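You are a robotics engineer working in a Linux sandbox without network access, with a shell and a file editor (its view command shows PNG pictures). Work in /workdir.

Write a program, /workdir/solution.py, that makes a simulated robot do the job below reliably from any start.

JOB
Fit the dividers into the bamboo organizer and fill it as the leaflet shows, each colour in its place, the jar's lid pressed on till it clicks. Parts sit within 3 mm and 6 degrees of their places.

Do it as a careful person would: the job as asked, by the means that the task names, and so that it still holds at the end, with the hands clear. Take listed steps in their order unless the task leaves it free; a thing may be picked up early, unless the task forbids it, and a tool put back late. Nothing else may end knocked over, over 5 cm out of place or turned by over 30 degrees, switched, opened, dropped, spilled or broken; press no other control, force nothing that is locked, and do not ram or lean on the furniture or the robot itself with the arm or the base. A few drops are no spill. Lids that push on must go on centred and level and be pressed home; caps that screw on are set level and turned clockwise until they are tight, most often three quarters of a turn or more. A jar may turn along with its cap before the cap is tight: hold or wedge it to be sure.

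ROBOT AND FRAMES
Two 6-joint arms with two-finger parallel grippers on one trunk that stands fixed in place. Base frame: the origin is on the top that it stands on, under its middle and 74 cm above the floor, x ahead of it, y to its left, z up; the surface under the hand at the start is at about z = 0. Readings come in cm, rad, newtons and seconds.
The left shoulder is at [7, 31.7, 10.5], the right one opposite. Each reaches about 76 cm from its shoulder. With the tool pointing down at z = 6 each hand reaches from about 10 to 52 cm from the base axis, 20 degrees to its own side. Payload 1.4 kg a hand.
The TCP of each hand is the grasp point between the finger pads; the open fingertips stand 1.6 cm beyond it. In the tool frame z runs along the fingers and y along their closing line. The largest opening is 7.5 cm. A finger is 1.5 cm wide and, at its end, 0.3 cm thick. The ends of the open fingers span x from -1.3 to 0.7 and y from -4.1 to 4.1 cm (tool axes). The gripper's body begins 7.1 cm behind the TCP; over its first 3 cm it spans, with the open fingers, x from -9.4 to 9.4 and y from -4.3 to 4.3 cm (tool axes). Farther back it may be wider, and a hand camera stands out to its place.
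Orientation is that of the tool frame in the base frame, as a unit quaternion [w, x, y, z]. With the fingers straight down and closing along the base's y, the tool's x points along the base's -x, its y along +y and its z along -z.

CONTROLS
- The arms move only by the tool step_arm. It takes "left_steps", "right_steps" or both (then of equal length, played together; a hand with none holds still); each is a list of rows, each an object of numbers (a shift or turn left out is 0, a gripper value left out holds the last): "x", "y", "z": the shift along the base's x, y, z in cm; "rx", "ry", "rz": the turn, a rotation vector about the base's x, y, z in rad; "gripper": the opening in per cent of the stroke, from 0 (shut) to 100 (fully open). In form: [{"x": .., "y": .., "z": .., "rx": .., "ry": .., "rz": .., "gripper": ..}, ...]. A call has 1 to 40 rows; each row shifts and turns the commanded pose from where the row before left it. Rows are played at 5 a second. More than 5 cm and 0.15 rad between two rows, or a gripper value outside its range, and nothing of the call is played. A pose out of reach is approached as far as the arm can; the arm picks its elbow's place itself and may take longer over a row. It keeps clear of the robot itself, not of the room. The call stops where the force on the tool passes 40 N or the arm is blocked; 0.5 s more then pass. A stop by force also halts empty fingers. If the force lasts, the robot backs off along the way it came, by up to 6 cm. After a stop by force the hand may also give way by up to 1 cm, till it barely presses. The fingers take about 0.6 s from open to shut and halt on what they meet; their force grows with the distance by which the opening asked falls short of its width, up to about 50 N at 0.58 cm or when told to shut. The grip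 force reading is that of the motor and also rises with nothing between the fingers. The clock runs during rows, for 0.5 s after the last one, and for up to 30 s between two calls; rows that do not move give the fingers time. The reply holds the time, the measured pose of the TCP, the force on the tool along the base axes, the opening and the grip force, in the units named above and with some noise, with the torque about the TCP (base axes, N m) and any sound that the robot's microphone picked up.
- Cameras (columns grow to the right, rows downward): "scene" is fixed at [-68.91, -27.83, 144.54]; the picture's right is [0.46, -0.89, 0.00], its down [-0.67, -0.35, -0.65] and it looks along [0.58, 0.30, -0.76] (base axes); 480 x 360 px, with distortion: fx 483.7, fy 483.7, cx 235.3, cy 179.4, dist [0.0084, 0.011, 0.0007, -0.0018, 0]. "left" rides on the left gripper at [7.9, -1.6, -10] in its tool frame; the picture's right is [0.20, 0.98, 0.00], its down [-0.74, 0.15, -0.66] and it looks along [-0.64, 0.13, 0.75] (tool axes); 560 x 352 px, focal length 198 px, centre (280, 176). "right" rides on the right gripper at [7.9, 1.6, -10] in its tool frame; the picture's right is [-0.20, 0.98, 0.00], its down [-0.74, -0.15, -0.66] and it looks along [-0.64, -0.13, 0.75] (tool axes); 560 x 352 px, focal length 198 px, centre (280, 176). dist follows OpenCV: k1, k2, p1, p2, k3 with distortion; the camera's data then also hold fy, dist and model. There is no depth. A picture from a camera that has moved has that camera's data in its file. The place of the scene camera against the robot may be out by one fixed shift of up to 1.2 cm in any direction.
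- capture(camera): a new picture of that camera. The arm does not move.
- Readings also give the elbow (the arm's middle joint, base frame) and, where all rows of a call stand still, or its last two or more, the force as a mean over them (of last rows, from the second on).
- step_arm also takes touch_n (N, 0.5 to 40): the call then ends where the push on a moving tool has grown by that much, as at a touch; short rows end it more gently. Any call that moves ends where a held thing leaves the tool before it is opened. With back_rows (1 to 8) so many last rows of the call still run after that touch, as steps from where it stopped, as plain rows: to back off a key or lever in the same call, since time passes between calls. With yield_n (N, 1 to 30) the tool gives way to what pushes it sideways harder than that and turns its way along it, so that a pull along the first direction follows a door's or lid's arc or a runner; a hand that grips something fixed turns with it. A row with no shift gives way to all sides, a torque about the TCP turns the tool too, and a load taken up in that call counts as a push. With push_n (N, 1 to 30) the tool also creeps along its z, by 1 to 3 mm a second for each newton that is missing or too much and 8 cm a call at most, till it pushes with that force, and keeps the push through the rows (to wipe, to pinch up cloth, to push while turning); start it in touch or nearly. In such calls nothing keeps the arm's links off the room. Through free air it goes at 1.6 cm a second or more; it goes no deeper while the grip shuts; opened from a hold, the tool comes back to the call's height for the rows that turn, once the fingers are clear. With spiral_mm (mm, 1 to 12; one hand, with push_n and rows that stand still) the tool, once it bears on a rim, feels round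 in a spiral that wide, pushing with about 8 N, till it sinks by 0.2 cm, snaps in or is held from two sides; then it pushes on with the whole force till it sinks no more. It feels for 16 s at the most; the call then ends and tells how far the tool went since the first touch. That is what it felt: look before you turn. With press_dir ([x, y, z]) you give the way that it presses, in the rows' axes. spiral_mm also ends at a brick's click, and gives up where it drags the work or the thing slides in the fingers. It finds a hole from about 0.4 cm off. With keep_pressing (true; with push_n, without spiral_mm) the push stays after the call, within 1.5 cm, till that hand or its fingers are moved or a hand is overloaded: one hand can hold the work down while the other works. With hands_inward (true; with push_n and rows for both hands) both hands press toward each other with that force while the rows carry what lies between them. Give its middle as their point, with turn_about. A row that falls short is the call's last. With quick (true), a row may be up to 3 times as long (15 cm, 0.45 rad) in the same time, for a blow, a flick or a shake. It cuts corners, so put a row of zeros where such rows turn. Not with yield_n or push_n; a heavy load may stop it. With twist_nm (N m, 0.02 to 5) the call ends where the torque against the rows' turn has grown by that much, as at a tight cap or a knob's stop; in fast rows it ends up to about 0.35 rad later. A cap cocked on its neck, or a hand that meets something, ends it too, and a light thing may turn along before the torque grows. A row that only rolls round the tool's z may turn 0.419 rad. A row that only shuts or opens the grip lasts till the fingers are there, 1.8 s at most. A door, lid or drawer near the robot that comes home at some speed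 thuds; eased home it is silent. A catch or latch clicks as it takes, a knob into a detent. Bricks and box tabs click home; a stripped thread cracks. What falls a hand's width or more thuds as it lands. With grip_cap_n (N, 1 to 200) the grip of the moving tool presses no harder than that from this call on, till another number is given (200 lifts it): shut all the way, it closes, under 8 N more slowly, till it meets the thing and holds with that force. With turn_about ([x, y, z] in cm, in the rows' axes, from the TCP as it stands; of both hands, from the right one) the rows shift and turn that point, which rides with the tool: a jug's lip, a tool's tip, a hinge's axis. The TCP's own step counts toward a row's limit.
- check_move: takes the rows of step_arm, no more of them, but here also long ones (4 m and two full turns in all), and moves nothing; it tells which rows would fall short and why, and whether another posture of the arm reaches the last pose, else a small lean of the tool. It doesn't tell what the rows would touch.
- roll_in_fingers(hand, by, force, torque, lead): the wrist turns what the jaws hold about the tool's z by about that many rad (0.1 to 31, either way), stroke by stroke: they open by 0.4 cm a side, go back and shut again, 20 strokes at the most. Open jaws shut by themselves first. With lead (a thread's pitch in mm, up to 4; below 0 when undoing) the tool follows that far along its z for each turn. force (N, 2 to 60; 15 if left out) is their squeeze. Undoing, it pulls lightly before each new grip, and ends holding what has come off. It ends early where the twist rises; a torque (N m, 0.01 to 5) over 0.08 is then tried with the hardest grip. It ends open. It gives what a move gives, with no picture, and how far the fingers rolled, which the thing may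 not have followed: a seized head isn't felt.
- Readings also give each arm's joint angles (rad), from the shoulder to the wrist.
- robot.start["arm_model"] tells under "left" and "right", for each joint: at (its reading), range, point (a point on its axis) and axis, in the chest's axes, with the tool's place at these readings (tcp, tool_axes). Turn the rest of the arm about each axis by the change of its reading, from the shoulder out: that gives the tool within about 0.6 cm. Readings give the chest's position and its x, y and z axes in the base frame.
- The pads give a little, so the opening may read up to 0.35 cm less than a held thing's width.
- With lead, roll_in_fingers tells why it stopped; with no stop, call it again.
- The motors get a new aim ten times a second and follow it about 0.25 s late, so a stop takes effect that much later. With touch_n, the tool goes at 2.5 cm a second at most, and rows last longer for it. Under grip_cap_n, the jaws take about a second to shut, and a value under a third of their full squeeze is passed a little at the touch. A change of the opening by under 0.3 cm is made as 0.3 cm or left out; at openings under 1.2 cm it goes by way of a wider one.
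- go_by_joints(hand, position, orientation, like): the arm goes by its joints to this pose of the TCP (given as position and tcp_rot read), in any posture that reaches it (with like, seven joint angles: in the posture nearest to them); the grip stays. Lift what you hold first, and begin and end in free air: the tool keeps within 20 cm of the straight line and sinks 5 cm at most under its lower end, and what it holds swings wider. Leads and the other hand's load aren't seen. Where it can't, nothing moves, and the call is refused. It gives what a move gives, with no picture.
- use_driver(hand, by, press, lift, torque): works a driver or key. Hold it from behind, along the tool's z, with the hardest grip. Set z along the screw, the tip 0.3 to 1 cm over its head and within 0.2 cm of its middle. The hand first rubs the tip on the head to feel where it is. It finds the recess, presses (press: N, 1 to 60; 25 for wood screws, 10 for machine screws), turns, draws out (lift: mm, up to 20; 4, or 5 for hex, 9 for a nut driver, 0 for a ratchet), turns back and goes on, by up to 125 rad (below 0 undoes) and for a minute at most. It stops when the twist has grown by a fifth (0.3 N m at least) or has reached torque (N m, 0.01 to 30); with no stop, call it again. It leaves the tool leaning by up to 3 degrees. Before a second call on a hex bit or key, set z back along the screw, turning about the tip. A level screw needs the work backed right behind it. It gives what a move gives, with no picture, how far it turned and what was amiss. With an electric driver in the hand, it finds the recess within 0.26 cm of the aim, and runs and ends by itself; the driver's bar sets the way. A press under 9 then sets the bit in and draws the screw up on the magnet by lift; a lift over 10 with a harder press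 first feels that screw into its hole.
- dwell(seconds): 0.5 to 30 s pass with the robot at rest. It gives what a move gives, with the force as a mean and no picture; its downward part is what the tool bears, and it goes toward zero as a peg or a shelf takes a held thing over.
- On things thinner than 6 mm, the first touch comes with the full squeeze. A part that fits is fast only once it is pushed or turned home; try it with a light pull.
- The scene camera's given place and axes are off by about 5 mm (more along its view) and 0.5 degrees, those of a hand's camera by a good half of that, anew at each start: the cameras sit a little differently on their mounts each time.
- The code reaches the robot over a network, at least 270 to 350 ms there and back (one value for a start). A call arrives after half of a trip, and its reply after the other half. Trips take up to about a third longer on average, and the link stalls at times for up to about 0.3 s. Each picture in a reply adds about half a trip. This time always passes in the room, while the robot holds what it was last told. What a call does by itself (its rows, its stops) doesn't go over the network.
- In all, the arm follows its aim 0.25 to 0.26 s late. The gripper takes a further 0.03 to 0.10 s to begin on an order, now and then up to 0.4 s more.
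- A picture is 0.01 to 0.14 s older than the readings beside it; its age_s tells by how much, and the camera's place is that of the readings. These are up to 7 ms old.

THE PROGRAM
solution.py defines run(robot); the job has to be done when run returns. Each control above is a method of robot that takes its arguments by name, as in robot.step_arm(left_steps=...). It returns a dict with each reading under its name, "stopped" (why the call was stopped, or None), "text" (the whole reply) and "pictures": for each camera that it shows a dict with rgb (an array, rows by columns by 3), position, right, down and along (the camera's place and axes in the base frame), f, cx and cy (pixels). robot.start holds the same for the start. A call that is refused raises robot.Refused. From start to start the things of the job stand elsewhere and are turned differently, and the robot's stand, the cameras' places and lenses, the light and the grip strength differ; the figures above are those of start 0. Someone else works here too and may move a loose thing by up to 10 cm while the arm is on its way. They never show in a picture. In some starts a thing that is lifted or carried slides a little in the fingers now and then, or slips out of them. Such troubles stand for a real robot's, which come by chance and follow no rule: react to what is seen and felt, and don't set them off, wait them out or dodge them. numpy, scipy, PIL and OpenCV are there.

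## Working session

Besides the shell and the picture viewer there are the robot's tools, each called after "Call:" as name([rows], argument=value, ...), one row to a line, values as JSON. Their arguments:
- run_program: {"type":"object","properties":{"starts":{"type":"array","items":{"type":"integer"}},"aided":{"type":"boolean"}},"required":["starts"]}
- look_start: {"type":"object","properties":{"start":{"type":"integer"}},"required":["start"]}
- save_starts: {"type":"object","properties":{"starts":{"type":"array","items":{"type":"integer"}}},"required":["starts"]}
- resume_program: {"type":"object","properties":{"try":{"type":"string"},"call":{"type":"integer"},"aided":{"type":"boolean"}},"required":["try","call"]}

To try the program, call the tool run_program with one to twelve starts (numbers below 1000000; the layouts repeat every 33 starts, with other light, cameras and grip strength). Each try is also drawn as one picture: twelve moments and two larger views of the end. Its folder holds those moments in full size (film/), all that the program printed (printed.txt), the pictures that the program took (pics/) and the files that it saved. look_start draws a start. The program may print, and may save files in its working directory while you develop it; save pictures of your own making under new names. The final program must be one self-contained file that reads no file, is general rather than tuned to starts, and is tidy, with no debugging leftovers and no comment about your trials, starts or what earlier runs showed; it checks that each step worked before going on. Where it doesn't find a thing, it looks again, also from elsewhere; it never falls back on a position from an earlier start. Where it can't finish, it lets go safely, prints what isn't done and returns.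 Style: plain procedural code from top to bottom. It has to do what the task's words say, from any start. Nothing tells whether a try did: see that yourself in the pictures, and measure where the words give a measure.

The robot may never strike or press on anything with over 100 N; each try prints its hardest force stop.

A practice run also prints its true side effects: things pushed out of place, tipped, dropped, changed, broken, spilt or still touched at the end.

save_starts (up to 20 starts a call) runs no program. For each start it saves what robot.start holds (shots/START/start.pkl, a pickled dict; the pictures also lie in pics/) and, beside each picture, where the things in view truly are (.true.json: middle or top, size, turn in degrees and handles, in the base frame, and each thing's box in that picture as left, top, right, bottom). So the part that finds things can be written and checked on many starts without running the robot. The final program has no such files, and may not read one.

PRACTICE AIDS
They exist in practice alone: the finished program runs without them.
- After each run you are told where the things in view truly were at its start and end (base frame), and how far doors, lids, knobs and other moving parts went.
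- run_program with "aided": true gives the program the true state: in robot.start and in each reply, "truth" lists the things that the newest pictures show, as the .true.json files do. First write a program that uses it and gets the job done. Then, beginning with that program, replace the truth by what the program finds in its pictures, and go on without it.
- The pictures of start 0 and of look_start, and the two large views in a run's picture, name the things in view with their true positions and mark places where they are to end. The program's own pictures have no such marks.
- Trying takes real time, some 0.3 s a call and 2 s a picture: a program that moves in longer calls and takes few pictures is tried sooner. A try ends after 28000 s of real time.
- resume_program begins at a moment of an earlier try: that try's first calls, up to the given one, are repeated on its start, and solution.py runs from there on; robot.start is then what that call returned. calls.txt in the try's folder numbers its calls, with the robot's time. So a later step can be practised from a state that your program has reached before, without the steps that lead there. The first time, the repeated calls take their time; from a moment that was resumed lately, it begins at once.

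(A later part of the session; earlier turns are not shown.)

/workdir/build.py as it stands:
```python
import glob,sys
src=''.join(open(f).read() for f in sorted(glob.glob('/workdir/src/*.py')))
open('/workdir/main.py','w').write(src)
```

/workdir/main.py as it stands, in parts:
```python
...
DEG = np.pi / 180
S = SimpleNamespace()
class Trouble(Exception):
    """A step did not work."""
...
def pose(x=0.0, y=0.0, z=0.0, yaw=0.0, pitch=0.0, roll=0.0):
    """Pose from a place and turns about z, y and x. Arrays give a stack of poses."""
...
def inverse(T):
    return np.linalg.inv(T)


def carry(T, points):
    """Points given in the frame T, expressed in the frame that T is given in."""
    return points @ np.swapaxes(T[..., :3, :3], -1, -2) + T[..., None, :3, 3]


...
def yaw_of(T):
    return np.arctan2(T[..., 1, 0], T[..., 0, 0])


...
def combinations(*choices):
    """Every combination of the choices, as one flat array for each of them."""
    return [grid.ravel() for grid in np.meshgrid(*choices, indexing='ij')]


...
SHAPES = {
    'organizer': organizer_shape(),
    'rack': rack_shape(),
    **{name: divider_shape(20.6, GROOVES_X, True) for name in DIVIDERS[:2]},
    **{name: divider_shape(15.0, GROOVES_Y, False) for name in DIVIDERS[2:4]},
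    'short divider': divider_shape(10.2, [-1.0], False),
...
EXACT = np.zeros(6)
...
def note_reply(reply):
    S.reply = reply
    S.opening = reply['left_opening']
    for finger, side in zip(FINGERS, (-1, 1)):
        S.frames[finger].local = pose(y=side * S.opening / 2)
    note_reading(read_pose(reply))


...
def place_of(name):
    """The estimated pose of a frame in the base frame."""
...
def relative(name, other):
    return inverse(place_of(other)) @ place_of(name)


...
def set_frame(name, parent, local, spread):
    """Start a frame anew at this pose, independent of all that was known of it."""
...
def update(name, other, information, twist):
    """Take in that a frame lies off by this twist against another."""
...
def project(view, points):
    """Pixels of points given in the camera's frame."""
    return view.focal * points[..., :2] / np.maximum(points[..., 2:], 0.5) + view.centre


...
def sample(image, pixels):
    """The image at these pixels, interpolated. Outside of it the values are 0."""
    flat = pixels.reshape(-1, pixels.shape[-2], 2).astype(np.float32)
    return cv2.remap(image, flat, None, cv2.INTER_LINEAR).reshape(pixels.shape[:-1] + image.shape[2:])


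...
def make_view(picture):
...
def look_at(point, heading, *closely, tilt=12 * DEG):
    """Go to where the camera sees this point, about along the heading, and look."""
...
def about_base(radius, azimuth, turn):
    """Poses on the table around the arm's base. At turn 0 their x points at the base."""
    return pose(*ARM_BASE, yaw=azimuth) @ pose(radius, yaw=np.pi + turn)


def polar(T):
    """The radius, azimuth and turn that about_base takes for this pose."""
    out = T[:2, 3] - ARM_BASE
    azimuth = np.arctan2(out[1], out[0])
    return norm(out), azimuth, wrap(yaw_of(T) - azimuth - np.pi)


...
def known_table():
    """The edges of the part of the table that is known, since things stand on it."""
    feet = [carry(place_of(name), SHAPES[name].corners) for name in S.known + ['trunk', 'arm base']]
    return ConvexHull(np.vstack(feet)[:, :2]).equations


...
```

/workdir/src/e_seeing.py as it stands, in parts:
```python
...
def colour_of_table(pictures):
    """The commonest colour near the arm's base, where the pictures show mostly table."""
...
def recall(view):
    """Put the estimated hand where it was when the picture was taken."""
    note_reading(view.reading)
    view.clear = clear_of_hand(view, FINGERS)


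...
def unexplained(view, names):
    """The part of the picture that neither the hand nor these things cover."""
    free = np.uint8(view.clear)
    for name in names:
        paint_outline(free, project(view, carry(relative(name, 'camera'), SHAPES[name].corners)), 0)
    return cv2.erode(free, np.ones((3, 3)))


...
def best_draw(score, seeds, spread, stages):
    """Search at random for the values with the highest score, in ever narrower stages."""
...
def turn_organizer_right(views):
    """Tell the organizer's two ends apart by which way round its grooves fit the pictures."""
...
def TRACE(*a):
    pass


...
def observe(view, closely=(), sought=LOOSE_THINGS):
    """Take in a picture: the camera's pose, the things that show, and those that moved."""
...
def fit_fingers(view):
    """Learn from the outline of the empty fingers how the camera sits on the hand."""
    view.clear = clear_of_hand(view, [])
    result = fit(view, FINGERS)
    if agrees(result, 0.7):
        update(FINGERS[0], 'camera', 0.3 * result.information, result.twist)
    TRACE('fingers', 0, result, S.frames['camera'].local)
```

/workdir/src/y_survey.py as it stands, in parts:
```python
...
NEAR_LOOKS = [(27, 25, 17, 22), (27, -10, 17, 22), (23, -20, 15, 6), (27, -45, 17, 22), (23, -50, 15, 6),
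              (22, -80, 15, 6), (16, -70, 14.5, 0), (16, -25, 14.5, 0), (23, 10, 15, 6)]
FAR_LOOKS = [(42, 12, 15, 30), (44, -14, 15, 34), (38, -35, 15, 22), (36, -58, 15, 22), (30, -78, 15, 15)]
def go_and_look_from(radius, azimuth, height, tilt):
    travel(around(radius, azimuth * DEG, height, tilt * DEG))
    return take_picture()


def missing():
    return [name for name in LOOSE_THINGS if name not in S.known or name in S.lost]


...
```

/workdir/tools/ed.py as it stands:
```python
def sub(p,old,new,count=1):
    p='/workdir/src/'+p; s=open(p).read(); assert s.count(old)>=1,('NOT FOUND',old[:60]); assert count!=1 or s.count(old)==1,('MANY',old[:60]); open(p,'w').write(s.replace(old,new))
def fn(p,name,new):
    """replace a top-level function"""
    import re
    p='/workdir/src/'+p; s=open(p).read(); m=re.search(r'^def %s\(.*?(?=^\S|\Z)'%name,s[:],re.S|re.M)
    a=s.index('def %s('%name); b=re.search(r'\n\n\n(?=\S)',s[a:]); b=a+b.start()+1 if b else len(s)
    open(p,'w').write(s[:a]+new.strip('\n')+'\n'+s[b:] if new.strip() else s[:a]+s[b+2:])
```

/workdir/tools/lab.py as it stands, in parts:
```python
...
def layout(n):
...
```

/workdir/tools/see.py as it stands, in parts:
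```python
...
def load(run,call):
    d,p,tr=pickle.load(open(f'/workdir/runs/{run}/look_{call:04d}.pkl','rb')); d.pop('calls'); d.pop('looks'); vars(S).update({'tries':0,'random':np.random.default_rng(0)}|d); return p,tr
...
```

View /workdir/v/a.png

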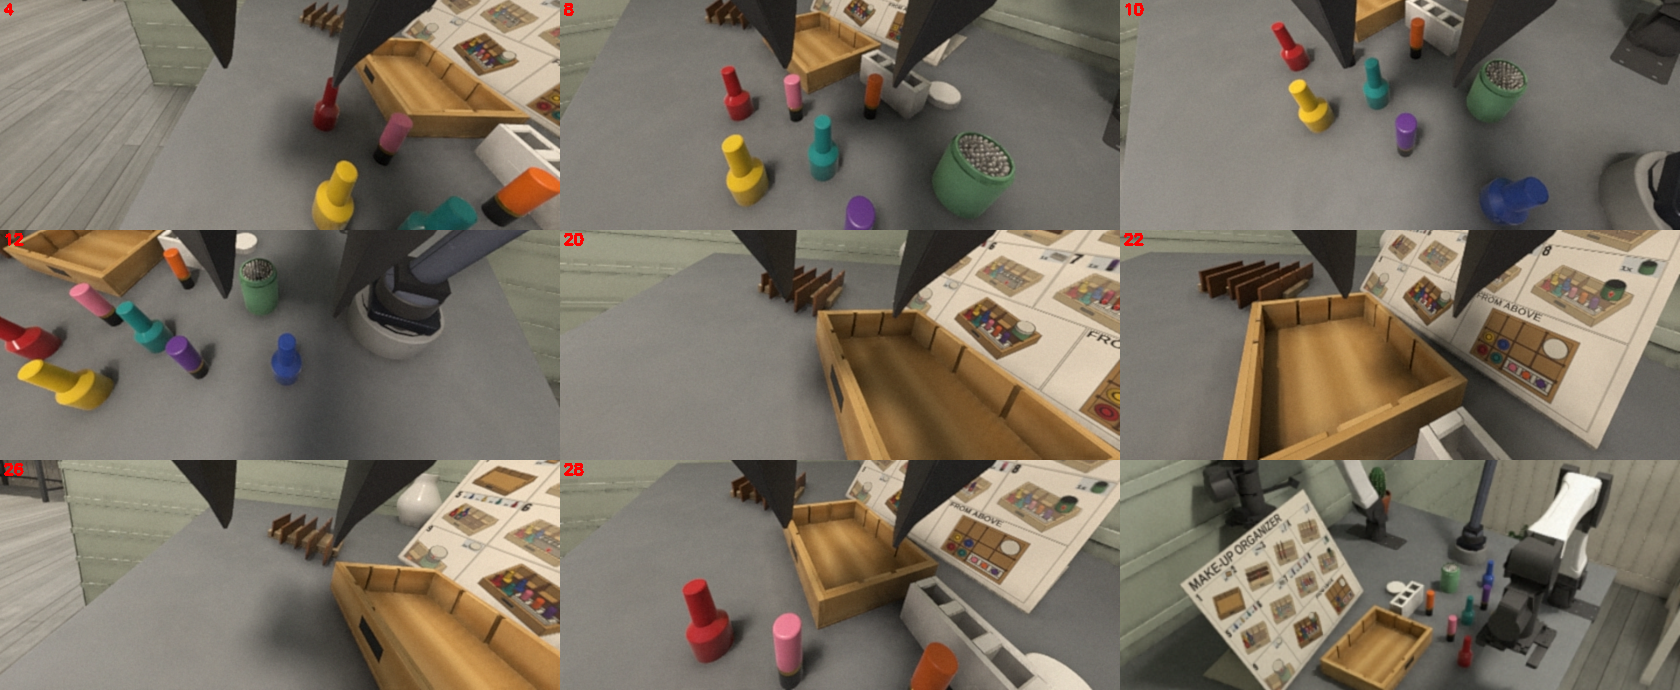

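```bash
cd /workdir/tools; export OMP_NUM_THREADS=1 OPENBLAS_NUM_THREADS=1; python3 - <<'E'
from ed import *
fn('e_seeing.py','find_leaflet','''
def find_leaflet(views):
    """Find the leaflet as the sheet that covers most of the cream paper in the pictures."""
    across, up = combinations(np.linspace(-20.5, 20.5, 16), np.linspace(0.02, 0.98, 13))
    points = np.c_[14 * up, across, 26.5 * up]
    S.known = [name for name in S.known if name != 'leaflet']
    others = np.vstack([carry(place_of(name), SHAPES[name].middle + SHAPES[name].half * [(1, 1, 0), (1, -1, 0),
                                                                                         (-1, 1, 0), (-1, -1, 0)])
                        for name in S.known])
    cameras, votes = [], []
    for view in views:
        recall(view)
        cameras.append(inverse(place_of('camera')))
        redness, _, brightness = cv2.split(view.features)
        paper = np.minimum((redness - 0.015) / 0.03, brightness / 0.15).clip(-0.7, 1)
        paper = cv2.morphologyEx(paper, cv2.MORPH_CLOSE, np.ones((9, 9)))
        votes.append(cv2.blur(paper * unexplained(view, S.known), (9, 9)))

    def score(draws):
        places, total = pose(*draws[:, :2].T, 0, draws[:, 2]), 0
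        for view, camera, vote in zip(views, cameras, votes):
            poses = camera @ places
            seen = carry(poses, points)
            facing = (poses[:, :3, 3] * (poses[:, :3, :3] @ [0.88, 0, -0.47])).sum(-1).clip(0)
            total += facing * (sample(vote, project(view, seen)) / seen[..., 2].clip(22) ** 3).sum(1)
        inside = ([7, 21] - abs(carry(inverse(places), others)[..., :2] - [7, 0])).min(-1).max(-1)
        return total * np.exp(-0.1 * inside.clip(0))

    best, match = best_draw(score, [[55, 10, 0]], [25, 25, 1.5],
                            [(1, 4000), (0.15, 2000), (0.06, 800), (0.02, 400)])
    if match > 0.02:
        set_frame('leaflet', None, pose(*best[:2], 0, best[2]), EXACT)
        S.known.append('leaflet')
    TRACE('leaflet', best, match, None)
''')
fn('y_survey.py','survey','''
def survey():
    """Look over the table and find everything on it."""
    pictures = [go_and_look_from(*place) for place in NEAR_LOOKS]
    S.table_colour = colour_of_table(pictures)
    views = [make_view(pictures[k]) for k in (2, 8, 1, 0, 3, 4, 5, 7, 6)]
    for view in views[:3]:
        fit_fingers(view)
    for view in views[:5]:
        observe(view, sought=['organizer'])
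    for place in FAR_LOOKS:
        if 'organizer' not in S.known:
            views.insert(0, make_view(go_and_look_from(*place)))
            observe(views[0], sought=['organizer'])
    if 'organizer' not in S.known:
        raise Trouble('the organizer was not found')
    find_leaflet(views[:-2])
    turn_organizer_right(views[:4])
    for view in views:
        observe(view)
    note_reply(S.reply)
    radius, azimuth, _ = polar(place_of('organizer'))
    closer = [look_at(about_base(radius, azimuth + aside, 0)[:3, 3] + [0, 0, 3], azimuth + aside, tilt=28 * DEG)
              for aside in (8 * DEG, -8 * DEG)]
    turn_organizer_right(closer)
    closer.append(look_at(place_of('leaflet')[:3, 3], polar(place_of('leaflet'))[1], tilt=28 * DEG))
    find_leaflet(closer + views[:-2])
    for view in closer:
        observe(view)
    for place in FAR_LOOKS:
        if missing():
            observe(make_view(go_and_look_from(*place)))
    S.table = known_table()
''')
E
cd ..; python3 build.py; cd tools; cat > leaf.py <<'E'
from see import *
M.TRACE=lambda *a:None
for d in sorted(glob.glob('/workdir/runs/01[3489]_start*')):
    run=d.split('/')[-1]; n=int(run.split('start')[1])%33
    if not glob.glob(d+'/snap_survey.pkl') or not glob.glob(d+'/look_0022.pkl'): continue
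    P=[load(run,c)[0] for c in (20,22,6,18,4,2,8,10,12)]; vars(S).update(pickle.load(open(d+'/snap_survey.pkl','rb')))
    T=layout(n)[1]; off=lambda:deg2(inverse(inverse(T['organizer'])@T['leaflet'])@relative('leaflet','organizer'))
    deg2=lambda X:np.r_[X[:2,3],yaw_of(X)/DEG].round(1)
    old=off(); V=[make_view(p) for p in P]; known=list(S.known)
    S.known=['organizer']; find_leaflet(V[2:]); first=off(); S.known=known; find_leaflet(V); print(run,old,first,off())
E
python3 leaf.py
```

```text
013_start0 [-0.7 -2.6  0.9] [ 0.3 -2.2 -1.4] [ 0.3 -2.5  0.3]
013_start1 [-2.1 -0.8 -0. ] [-1.1 -1.7  2.6] [-0.9 -1.7  2.4]
013_start13 [-1.   1.1  1. ] [ 0.4  1.2 -0.3] [0.1 1.  0.6]
013_start7 [-0.7  1.  -3.7] [-0.   2.7 -8.4] [1.5 0.3 4. ]
014_start0 [-1.2 -2.2  0.7] [-0.1 -2.3 -0.4] [ 0.2 -2.7  1.8]
014_start1 [-2.1 -0.3 -0.5] [-0.7 -1.6  3.3] [-0.9 -1.7  2.5]
014_start13 [-0.6  0.9  1.3] [0.2 1.  0.4] [0.6 1.  2.1]
014_start3 [-3.5  0.2 -0.3] [-5.2 -1.2 -4.8] [ 3.2 -0.3 17.2]
014_start7 [-0.5  1.1 -1.6] [0.7 0.7 0.8] [1.4 0.1 4.1]
018_start1 [-2.1 -1.3  1.3] [-0.7 -1.6  3.2] [-1.1 -1.7  2.7]
018_start11 [-0.3 -0.3 -1.7] [ 0.6  0.4 -3. ] [ 0.6  0.1 -2.4]
018_start15 [-1.4 -1.6  0.6] [-1.5  1.1 -6.9] [-0.9  0.1 -0.5]
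018_start19 [-11.7  -2.1 -13.6] [-7.6 -0.2 -8.9] [-0.5  0.3  5.3]
018_start2 [-2.5  0.5 -1.3] [-3.9 -0.  -5.7] [0.1 1.9 0.7]
018_start5 [-1.   1.   1.6] [ 0.2  2.1 -0.3] [ 0.4  2.2 -1.8]
018_start6 [-1.3  2.9 -3.3] [ 10.7 -17.3  93.4] [ 14.9 -14.8  83.6]
018_start9 [-2.3 -0.2 -2. ] [-2.   0.9 -1.9] [-1.4  1.1 -2. ]
019_start0 [-0.9 -2.5  0.6] [ 0.3 -2.2 -0.7] [ 0.2 -2.5  1.6]
019_start5 [-1.2  1.4 -0.5] [0.2 2.2 1.8] [0.1 2.2 0.8]
```

```bash
cd /workdir; ls; ls src tools; wc -l src/*.py
```

```text
__pycache__
build.py
main.py
pics
runs
shots
solution.py
src
start0
tools
v
src:
a_math.py
b_shapes.py
c_filter.py
d_vision.py
e_seeing.py
f_ways.py
g_moves.py
h_grips.py
i_put.py
j_drag.py
y_survey.py
z_run.py

tools:
__pycache__
cal1.py
cal2.py
cal3.py
cal4.py
cal5.py
cal6.py
col.py
colstat.py
det.py
dev.py
devrun.py
ed.py
fake.py
fing.py
full_dev.py
geo0.py
hist.py
inhand.py
kin.py
lab.py
lay.py
layouts.pkl
leaf.py
lf.py
map.py
mont.py
over.py
probe_fit.py
prof.py
see.py
shapeopt.py
slack.py
stc.py
stm.py
sumlog.py
t1.py
t2.py
tilts.py
top.py
why.py
  161 src/a_math.py
  149 src/b_shapes.py
  159 src/c_filter.py
  259 src/d_vision.py
  289 src/e_seeing.py
  132 src/f_ways.py
  127 src/g_moves.py
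  158 src/h_grips.py
  161 src/i_put.py
  211 src/j_drag.py
   51 src/y_survey.py
   95 src/z_run.py
 1952 total
```

```bash
cd /workdir; cat src/a_math.py src/b_shapes.py
```

```text
"""Fit the dividers into the bamboo organizer and fill it as the leaflet shows.

The left arm does the work. Its hand camera measures the things, the held part and the
arm's own error by fitting shape models to the pictures, and one Kalman filter keeps all
of these estimates. Lengths are in cm, angles in rad, and poses are 4 x 4 matrices.
"""
from types import SimpleNamespace

import cv2
import numpy as np
from scipy.sparse import csr_matrix
from scipy.sparse.csgraph import dijkstra
from scipy.spatial import ConvexHull
from scipy.spatial.transform import Rotation

DEG = np.pi / 180
S = SimpleNamespace()


class Trouble(Exception):
    """A step did not work."""


# ---------------------------------------------------------------- poses

def pose(x=0.0, y=0.0, z=0.0, yaw=0.0, pitch=0.0, roll=0.0):
    """Pose from a place and turns about z, y and x. Arrays give a stack of poses."""
    x, y, z, yaw, pitch, roll = np.broadcast_arrays(x, y, z, yaw, pitch, roll)
    ca, sa, cb, sb, cc, sc = (f(a) for a in (yaw, pitch, roll) for f in (np.cos, np.sin))
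    zero = np.zeros(x.shape)
    rows = [ca * cb, ca * sb * sc - sa * cc, ca * sb * cc + sa * sc, x,
            sa * cb, sa * sb * sc + ca * cc, sa * sb * cc - ca * sc, y,
            -sb, cb * sc, cb * cc, z, zero, zero, zero, zero + 1]
    return np.stack(rows, -1).reshape(x.shape + (4, 4))


def tool_pose(x, y, z, heading, tilt):
    """Tool pointing down, its fingertips swung out along the heading by the tilt."""
    return pose(x, y, z, heading, np.pi - tilt)


def inverse(T):
    return np.linalg.inv(T)


def carry(T, points):
    """Points given in the frame T, expressed in the frame that T is given in."""
    return points @ np.swapaxes(T[..., :3, :3], -1, -2) + T[..., None, :3, 3]


def from_twist(twist):
    T = np.eye(4)
    T[:3, :3] = cv2.Rodrigues(np.array(twist[3:], float))[0]
    T[:3, 3] = twist[:3]
    return T


def to_twist(T):
    return np.r_[T[:3, 3], Rotation.from_matrix(T[:3, :3]).as_rotvec()]


def adjoint(T):
    """Matrix that takes a twist from the frame T to the frame that T is given in."""
    R = T[:3, :3]
    return np.block([[R, np.cross(T[:3, 3], R.T).T], [np.zeros((3, 3)), R]])


def difference(start, goal):
    """Shift and turn, both along the base axes, that lead from one pose to another."""
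    turn = Rotation.from_matrix(goal[:3, :3] @ start[:3, :3].T).as_rotvec()
    return np.r_[goal[:3, 3] - start[:3, 3], turn]


def shifted(T, step):
    """The pose after a shift and a turn along the base axes."""
    moved = from_twist(step) @ T
    moved[:3, 3] = T[:3, 3] + step[:3]
    return moved


def raised(T, height):
    return pose(z=height) @ T


def apart(start, goals):
    """How far a pose is from others, a turn counting as the way of a point 12 cm out."""
    return norm(goals[..., :3, 3] - start[:3, 3]) + 8.5 * norm(norm(goals[..., :3, :3] - start[:3, :3]))


def yaw_of(T):
    return np.arctan2(T[..., 1, 0], T[..., 0, 0])


def wrap(angle):
    return (angle + np.pi) % (2 * np.pi) - np.pi


def norm(vectors):
    return np.linalg.norm(vectors, axis=-1)


def unit(vectors):
    return vectors / (norm(vectors)[..., None] + 1e-12)


def combinations(*choices):
    """Every combination of the choices, as one flat array for each of them."""
    return [grid.ravel() for grid in np.meshgrid(*choices, indexing='ij')]


# ---------------------------------------------------------------- the left arm

ARM_BASE = np.array([6.0, 30.0])
SHOULDER_OUT, SHOULDER_UP = 2.0, 10.5
UPPER_ARM, FOREARM, WRIST_LINK, ELBOW_BEND = 26.4, 25.22, 7.37, 0.2404
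WRIST_IN_TOOL = np.array([-4.4, 0.0, -16.66, 1.0])
JOINT_RANGE = np.array([[-2.58, 3.01], [-1.53, 2.05], [0.42, 3.05],
                        [-1.535, 1.535], [0.04, 3.1], [-2.059, 2.059]])


def links_of(joints):
    """Frames on the six joints and of the tool, for one or many sets of joint angles."""
    q = np.moveaxis(joints, -1, 0)
    base = pose(*ARM_BASE, SHOULDER_UP, -q[0])
    shoulder = base @ pose(SHOULDER_OUT, pitch=q[1])
    elbow = shoulder @ pose(z=UPPER_ARM, pitch=q[2] - ELBOW_BEND)
    bend = elbow @ pose(z=FOREARM, pitch=q[3] + ELBOW_BEND)
    wrist = bend @ pose(z=WRIST_LINK, roll=np.pi / 2 - q[4])
    roll = wrist @ pose(yaw=-q[5])
    return base, shoulder, elbow, bend, wrist, roll, roll @ pose(*-WRIST_IN_TOOL[:3])


def joints_for(tools):
    """Joint angles for tool poses. For a pose out of reach the elbow is straight."""
    wrist = tools @ WRIST_IN_TOOL
    out = wrist[..., :2] - ARM_BASE
    azimuth = np.arctan2(out[..., 1], out[..., 0])
    M = pose(yaw=-azimuth) @ tools
    pitch = np.arctan2(M[..., 0, 2], M[..., 2, 2]) % (2 * np.pi)
    r = norm(out) - SHOULDER_OUT - WRIST_LINK * np.sin(pitch)
    z = wrist[..., 2] - SHOULDER_UP - WRIST_LINK * np.cos(pitch)
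    cosine = (r * r + z * z - UPPER_ARM ** 2 - FOREARM ** 2) / (2 * UPPER_ARM * FOREARM)
    fold = np.arccos(np.clip(cosine, -1, 1))
    lift = np.arctan2(r, z) - np.arctan2(FOREARM * np.sin(fold), UPPER_ARM + FOREARM * np.cos(fold))
    joints = np.stack([-azimuth, lift, fold + ELBOW_BEND, pitch - lift - fold - ELBOW_BEND,
                       np.pi / 2 + np.arcsin(np.clip(M[..., 1, 2], -1, 1)),
                       -np.arctan2(M[..., 1, 0], M[..., 1, 1])], -1)
    return joints


def room_of(joints):
    """How far the joints stay inside their ranges. For the elbow, 1 cm of reach counts as 0.1."""
    room = np.minimum(joints - JOINT_RANGE[:, 0], JOINT_RANGE[:, 1] - joints)
    spare_reach = 6.45 * np.square((joints[..., 2] - ELBOW_BEND).clip(0)) - 0.21
    return np.minimum(room.min(-1), spare_reach / 10)


def joint_screws(joints):
    """The twist in the base frame that a turn of each joint gives the tool."""
    screws = [adjoint(link)[:, axis] for link, axis in zip(links_of(joints), (5, 4, 4, 4, 3, 5))]
    return np.array(screws).T * [-1, 1, 1, 1, -1, -1]


# ---------------------------------------------------------------- shapes

def solid(corners, colour):
    """A convex solid with its faces, and its edges as two ends and two face normals."""
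    corners = np.array(corners, float)
    hull = ConvexHull(corners)
    normals = hull.equations[:, :3]
    edges = [[*corners[np.delete(triangle, k)], normals[face], normals[other]]
             for face, triangle in enumerate(hull.simplices)
             for k, other in enumerate(hull.neighbors[face])
             if other > face and normals[face] @ normals[other] < 0.9999]
    return dict(corners=corners, planes=np.unique(hull.equations.round(6), axis=0),
                edges=np.array(edges), colour=colour)


def box(xs, ys, zs, colour):
    return solid([(x, y, z) for x in xs for y in ys for z in zs], colour)


def drum(profile, colour):
    """A round solid from pairs of radius and height."""
    angles = np.arange(24) * 15 * DEG
    return solid([(1.005 * r * np.cos(a), 1.005 * r * np.sin(a), z)
                  for r, z in profile for a in angles], colour)


def between(low, high, cuts, width):
    """The stretches from low to high that cuts of this width leave."""
    ends = [low, *(cut + side * width / 2 for cut in sorted(cuts) for side in (-1, 1)), high]
    return list(zip(ends[::2], ends[1::2]))


def shape(parts):
    """Convex solids joined into one shape. Its skin is a set of points along its edges."""
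    most = max(len(part['planes']) for part in parts)
    corners = np.vstack([part['corners'] for part in parts])
    low, high = corners.min(0), corners.max(0)
    edges = np.vstack([part['edges'] for part in parts])
    skin = np.vstack([np.linspace(a, b, int(3 * norm(b - a)) + 2) for a, b in edges[:, :2]])
    skin = skin[np.unique((skin / 0.8).round(), axis=0, return_index=True)[1]]
    return SimpleNamespace(
        planes=np.array([np.resize(part['planes'], (most, 4)) for part in parts]),
        colours=np.array([COLOUR_NAMES.index(part['colour']) for part in parts]),
        edges=edges, skin=skin, corners=corners, middle=(low + high) / 2, half=(high - low) / 2)


def organizer_shape():
    parts = [box((-10.4, 10.4), (-7.6, 7.6), (0, FLOOR), 'bamboo')]
    for side in (-1, 1):
        parts.append(box((-11, 11), (7.6 * side, 8.2 * side), (0, RIM), 'bamboo'))
        parts.append(box((10.4 * side, 11 * side), (-7.6, 7.6), (0, RIM), 'bamboo'))
        for xs in between(-10.4, 10.4, GROOVES_X if side > 0 else GROOVES_X[:2], GROOVE):
            parts.append(box(xs, (7.2 * side, 7.6 * side), (FLOOR, RIM), 'bamboo'))
        for ys in between(-7.2, 7.2, GROOVES_Y, GROOVE):
            parts.append(box((10 * side, 10.4 * side), ys, (FLOOR, RIM), 'bamboo'))
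    return shape(parts)


def divider_shape(length, notches, notched_on_top):
    whole, cut = ((0, 2), (2, 4)) if notched_on_top else ((2, 4), (0, 2))
    parts = [box((-length / 2, length / 2), (-0.2, 0.2), whole, 'brown')]
    parts += [box(xs, (-0.2, 0.2), cut, 'brown')
              for xs in between(-length / 2, length / 2, notches, NOTCH)]
    return shape(parts)


def rack_shape():
    return shape([box((-4.5, 4.5), (-8.2, 8.2), (0, SLOT_FLOOR), 'pale')] +
                 [box((-4.5, 4.5), ys, (SLOT_FLOOR, 1.7), 'pale')
                  for ys in between(-8.2, 8.2, SLOTS.values(), 0.6)])


def stand_shape():
    return shape([box((-5.4, 5.4), (-1.8, 1.8), (0, HOLE_FLOOR), 'white')] +
                 [box((-5.4, 5.4), (side * HOLE / 2, side * 1.8), (HOLE_FLOOR, 5.4), 'white')
                  for side in (-1, 1)] +
                 [box(xs, (-HOLE / 2, HOLE / 2), (HOLE_FLOOR, 5.4), 'white')
                  for xs in between(-5.4, 5.4, (-HOLE_PITCH, 0, HOLE_PITCH), HOLE)])


def polish_shape(colour):
    return shape([drum([(1.6, 0), (1.65, 3.17), (0.82, 4.47)], colour),
                  drum([(0.87, 4.47), (0.75, 8)], colour)])


def lipstick_shape(colour):
    return shape([drum([(0.94, 0), (0.94, 2.4)], 'black'),
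                  drum([(1.0, 2.4), (1.0, 7.2)], colour)])


def finger_shape(side):
    """A finger, with its pad in the plane y = 0."""
    rings = [[(x, side * y, z) for x in (back, 0.72) for y in ys] for z, back, ys in
             [(1.42, -0.48, (0, 0.25)), (-1.23, -2.55, (0, 0.71)), (-6.6, -8.26, (0.69, 2.94))]]
    return shape([solid(rings[0] + rings[1], 'black'), solid(rings[1] + rings[2], 'black')])


# Mean and spread of each colour's redness, blueness and brightness against the table.
COLOURS = {
    'table': [(0.0, 0.0, -0.1), (0.03, 0.03, 0.28)],
    'white': [(0.02, -0.01, 0.4), (0.03, 0.04, 0.22)],
    'black': [(0.0, 0.01, -1.4), (0.06, 0.06, 0.33)],
    'bamboo': [(0.26, -0.49, 0.0), (0.05, 0.08, 0.4)],
    'pale': [(0.16, -0.26, -0.1), (0.04, 0.06, 0.35)],
    'brown': [(0.39, -0.42, -0.6), (0.07, 0.1, 0.3)],
    'red': [(1.03, 0.06, -0.08), (0.22, 0.07, 0.33)],
    'teal': [(-0.78, 0.03, -0.25), (0.2, 0.05, 0.33)],
    'yellow': [(0.15, -1.05, 0.25), (0.06, 0.25, 0.33)],
    'blue': [(-0.25, 0.56, -0.12), (0.1, 0.12, 0.35)],
    'pink': [(0.56, 0.2, 0.2), (0.06, 0.06, 0.3)],
    'orange': [(0.7, -0.82, 0.2), (0.07, 0.17, 0.3)],
    'purple': [(0.38, 0.67, -0.18), (0.08, 0.13, 0.33)],
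    'green': [(-0.26, -0.21, -0.15), (0.07, 0.06, 0.4)],
}
COLOUR_NAMES = list(COLOURS)
FLOOR, RIM, GROOVE, NOTCH, SLOT_FLOOR = 0.5, 4.6, 0.48, 0.5, 0.5
GROOVES_X, GROOVES_Y = (-5.8, -1.4, 4.4), (-3.0, 1.4)
HOLE, HOLE_PITCH, HOLE_FLOOR = 2.25, 3.4, 2.8
SLOTS = {'first long divider': 3.4, 'second long divider': 6.8, 'first cross divider': -3.4,
         'second cross divider': 0.0, 'short divider': -6.8}
FINGERS = ['finger -', 'finger +']
PADS = pose(-0.1, 0, 0.7)
ROBOT_PARTS = ['trunk', 'arm base', 'right hand']
DIVIDERS = list(SLOTS)
POLISHES = [colour + ' polish' for colour in ('red', 'teal', 'yellow', 'blue')]
LIPSTICKS = [colour + ' lipstick' for colour in ('pink', 'orange', 'purple')]

SHAPES = {
    'organizer': organizer_shape(),
    'rack': rack_shape(),
    **{name: divider_shape(20.6, GROOVES_X, True) for name in DIVIDERS[:2]},
    **{name: divider_shape(15.0, GROOVES_Y, False) for name in DIVIDERS[2:4]},
    'short divider': divider_shape(10.2, [-1.0], False),
    **{name: polish_shape(name.split()[0]) for name in POLISHES},
    **{name: lipstick_shape(name.split()[0]) for name in LIPSTICKS},
    'stand': stand_shape(),
    'jar': shape([drum([(2.5, 0), (2.5, 6.3)], 'green'),
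                  drum([(2.27, 6.3), (2.27, 7)], 'green')]),
    'lid': shape([drum([(2.6, 0), (2.6, 1.4)], 'white')]),
    'leaflet': shape([solid([(x, y, z) for y in (-21, 21)
                             for x, z in ((0, 0), (14, 26.5), (19.3, 0))], 'white')]),
    'trunk': shape([drum([(6.5, 0), (6.5, 10)], 'black'), drum([(3.5, 10), (3.5, 60)], 'black')]),
    'arm base': shape([drum([(4.5, 0), (4.5, 13)], 'black')]),
    'right hand': shape([drum([(5, -2), (10, 6), (10, 30)], 'black')]),
    'finger -': finger_shape(-1),
    'finger +': finger_shape(1),
}
```

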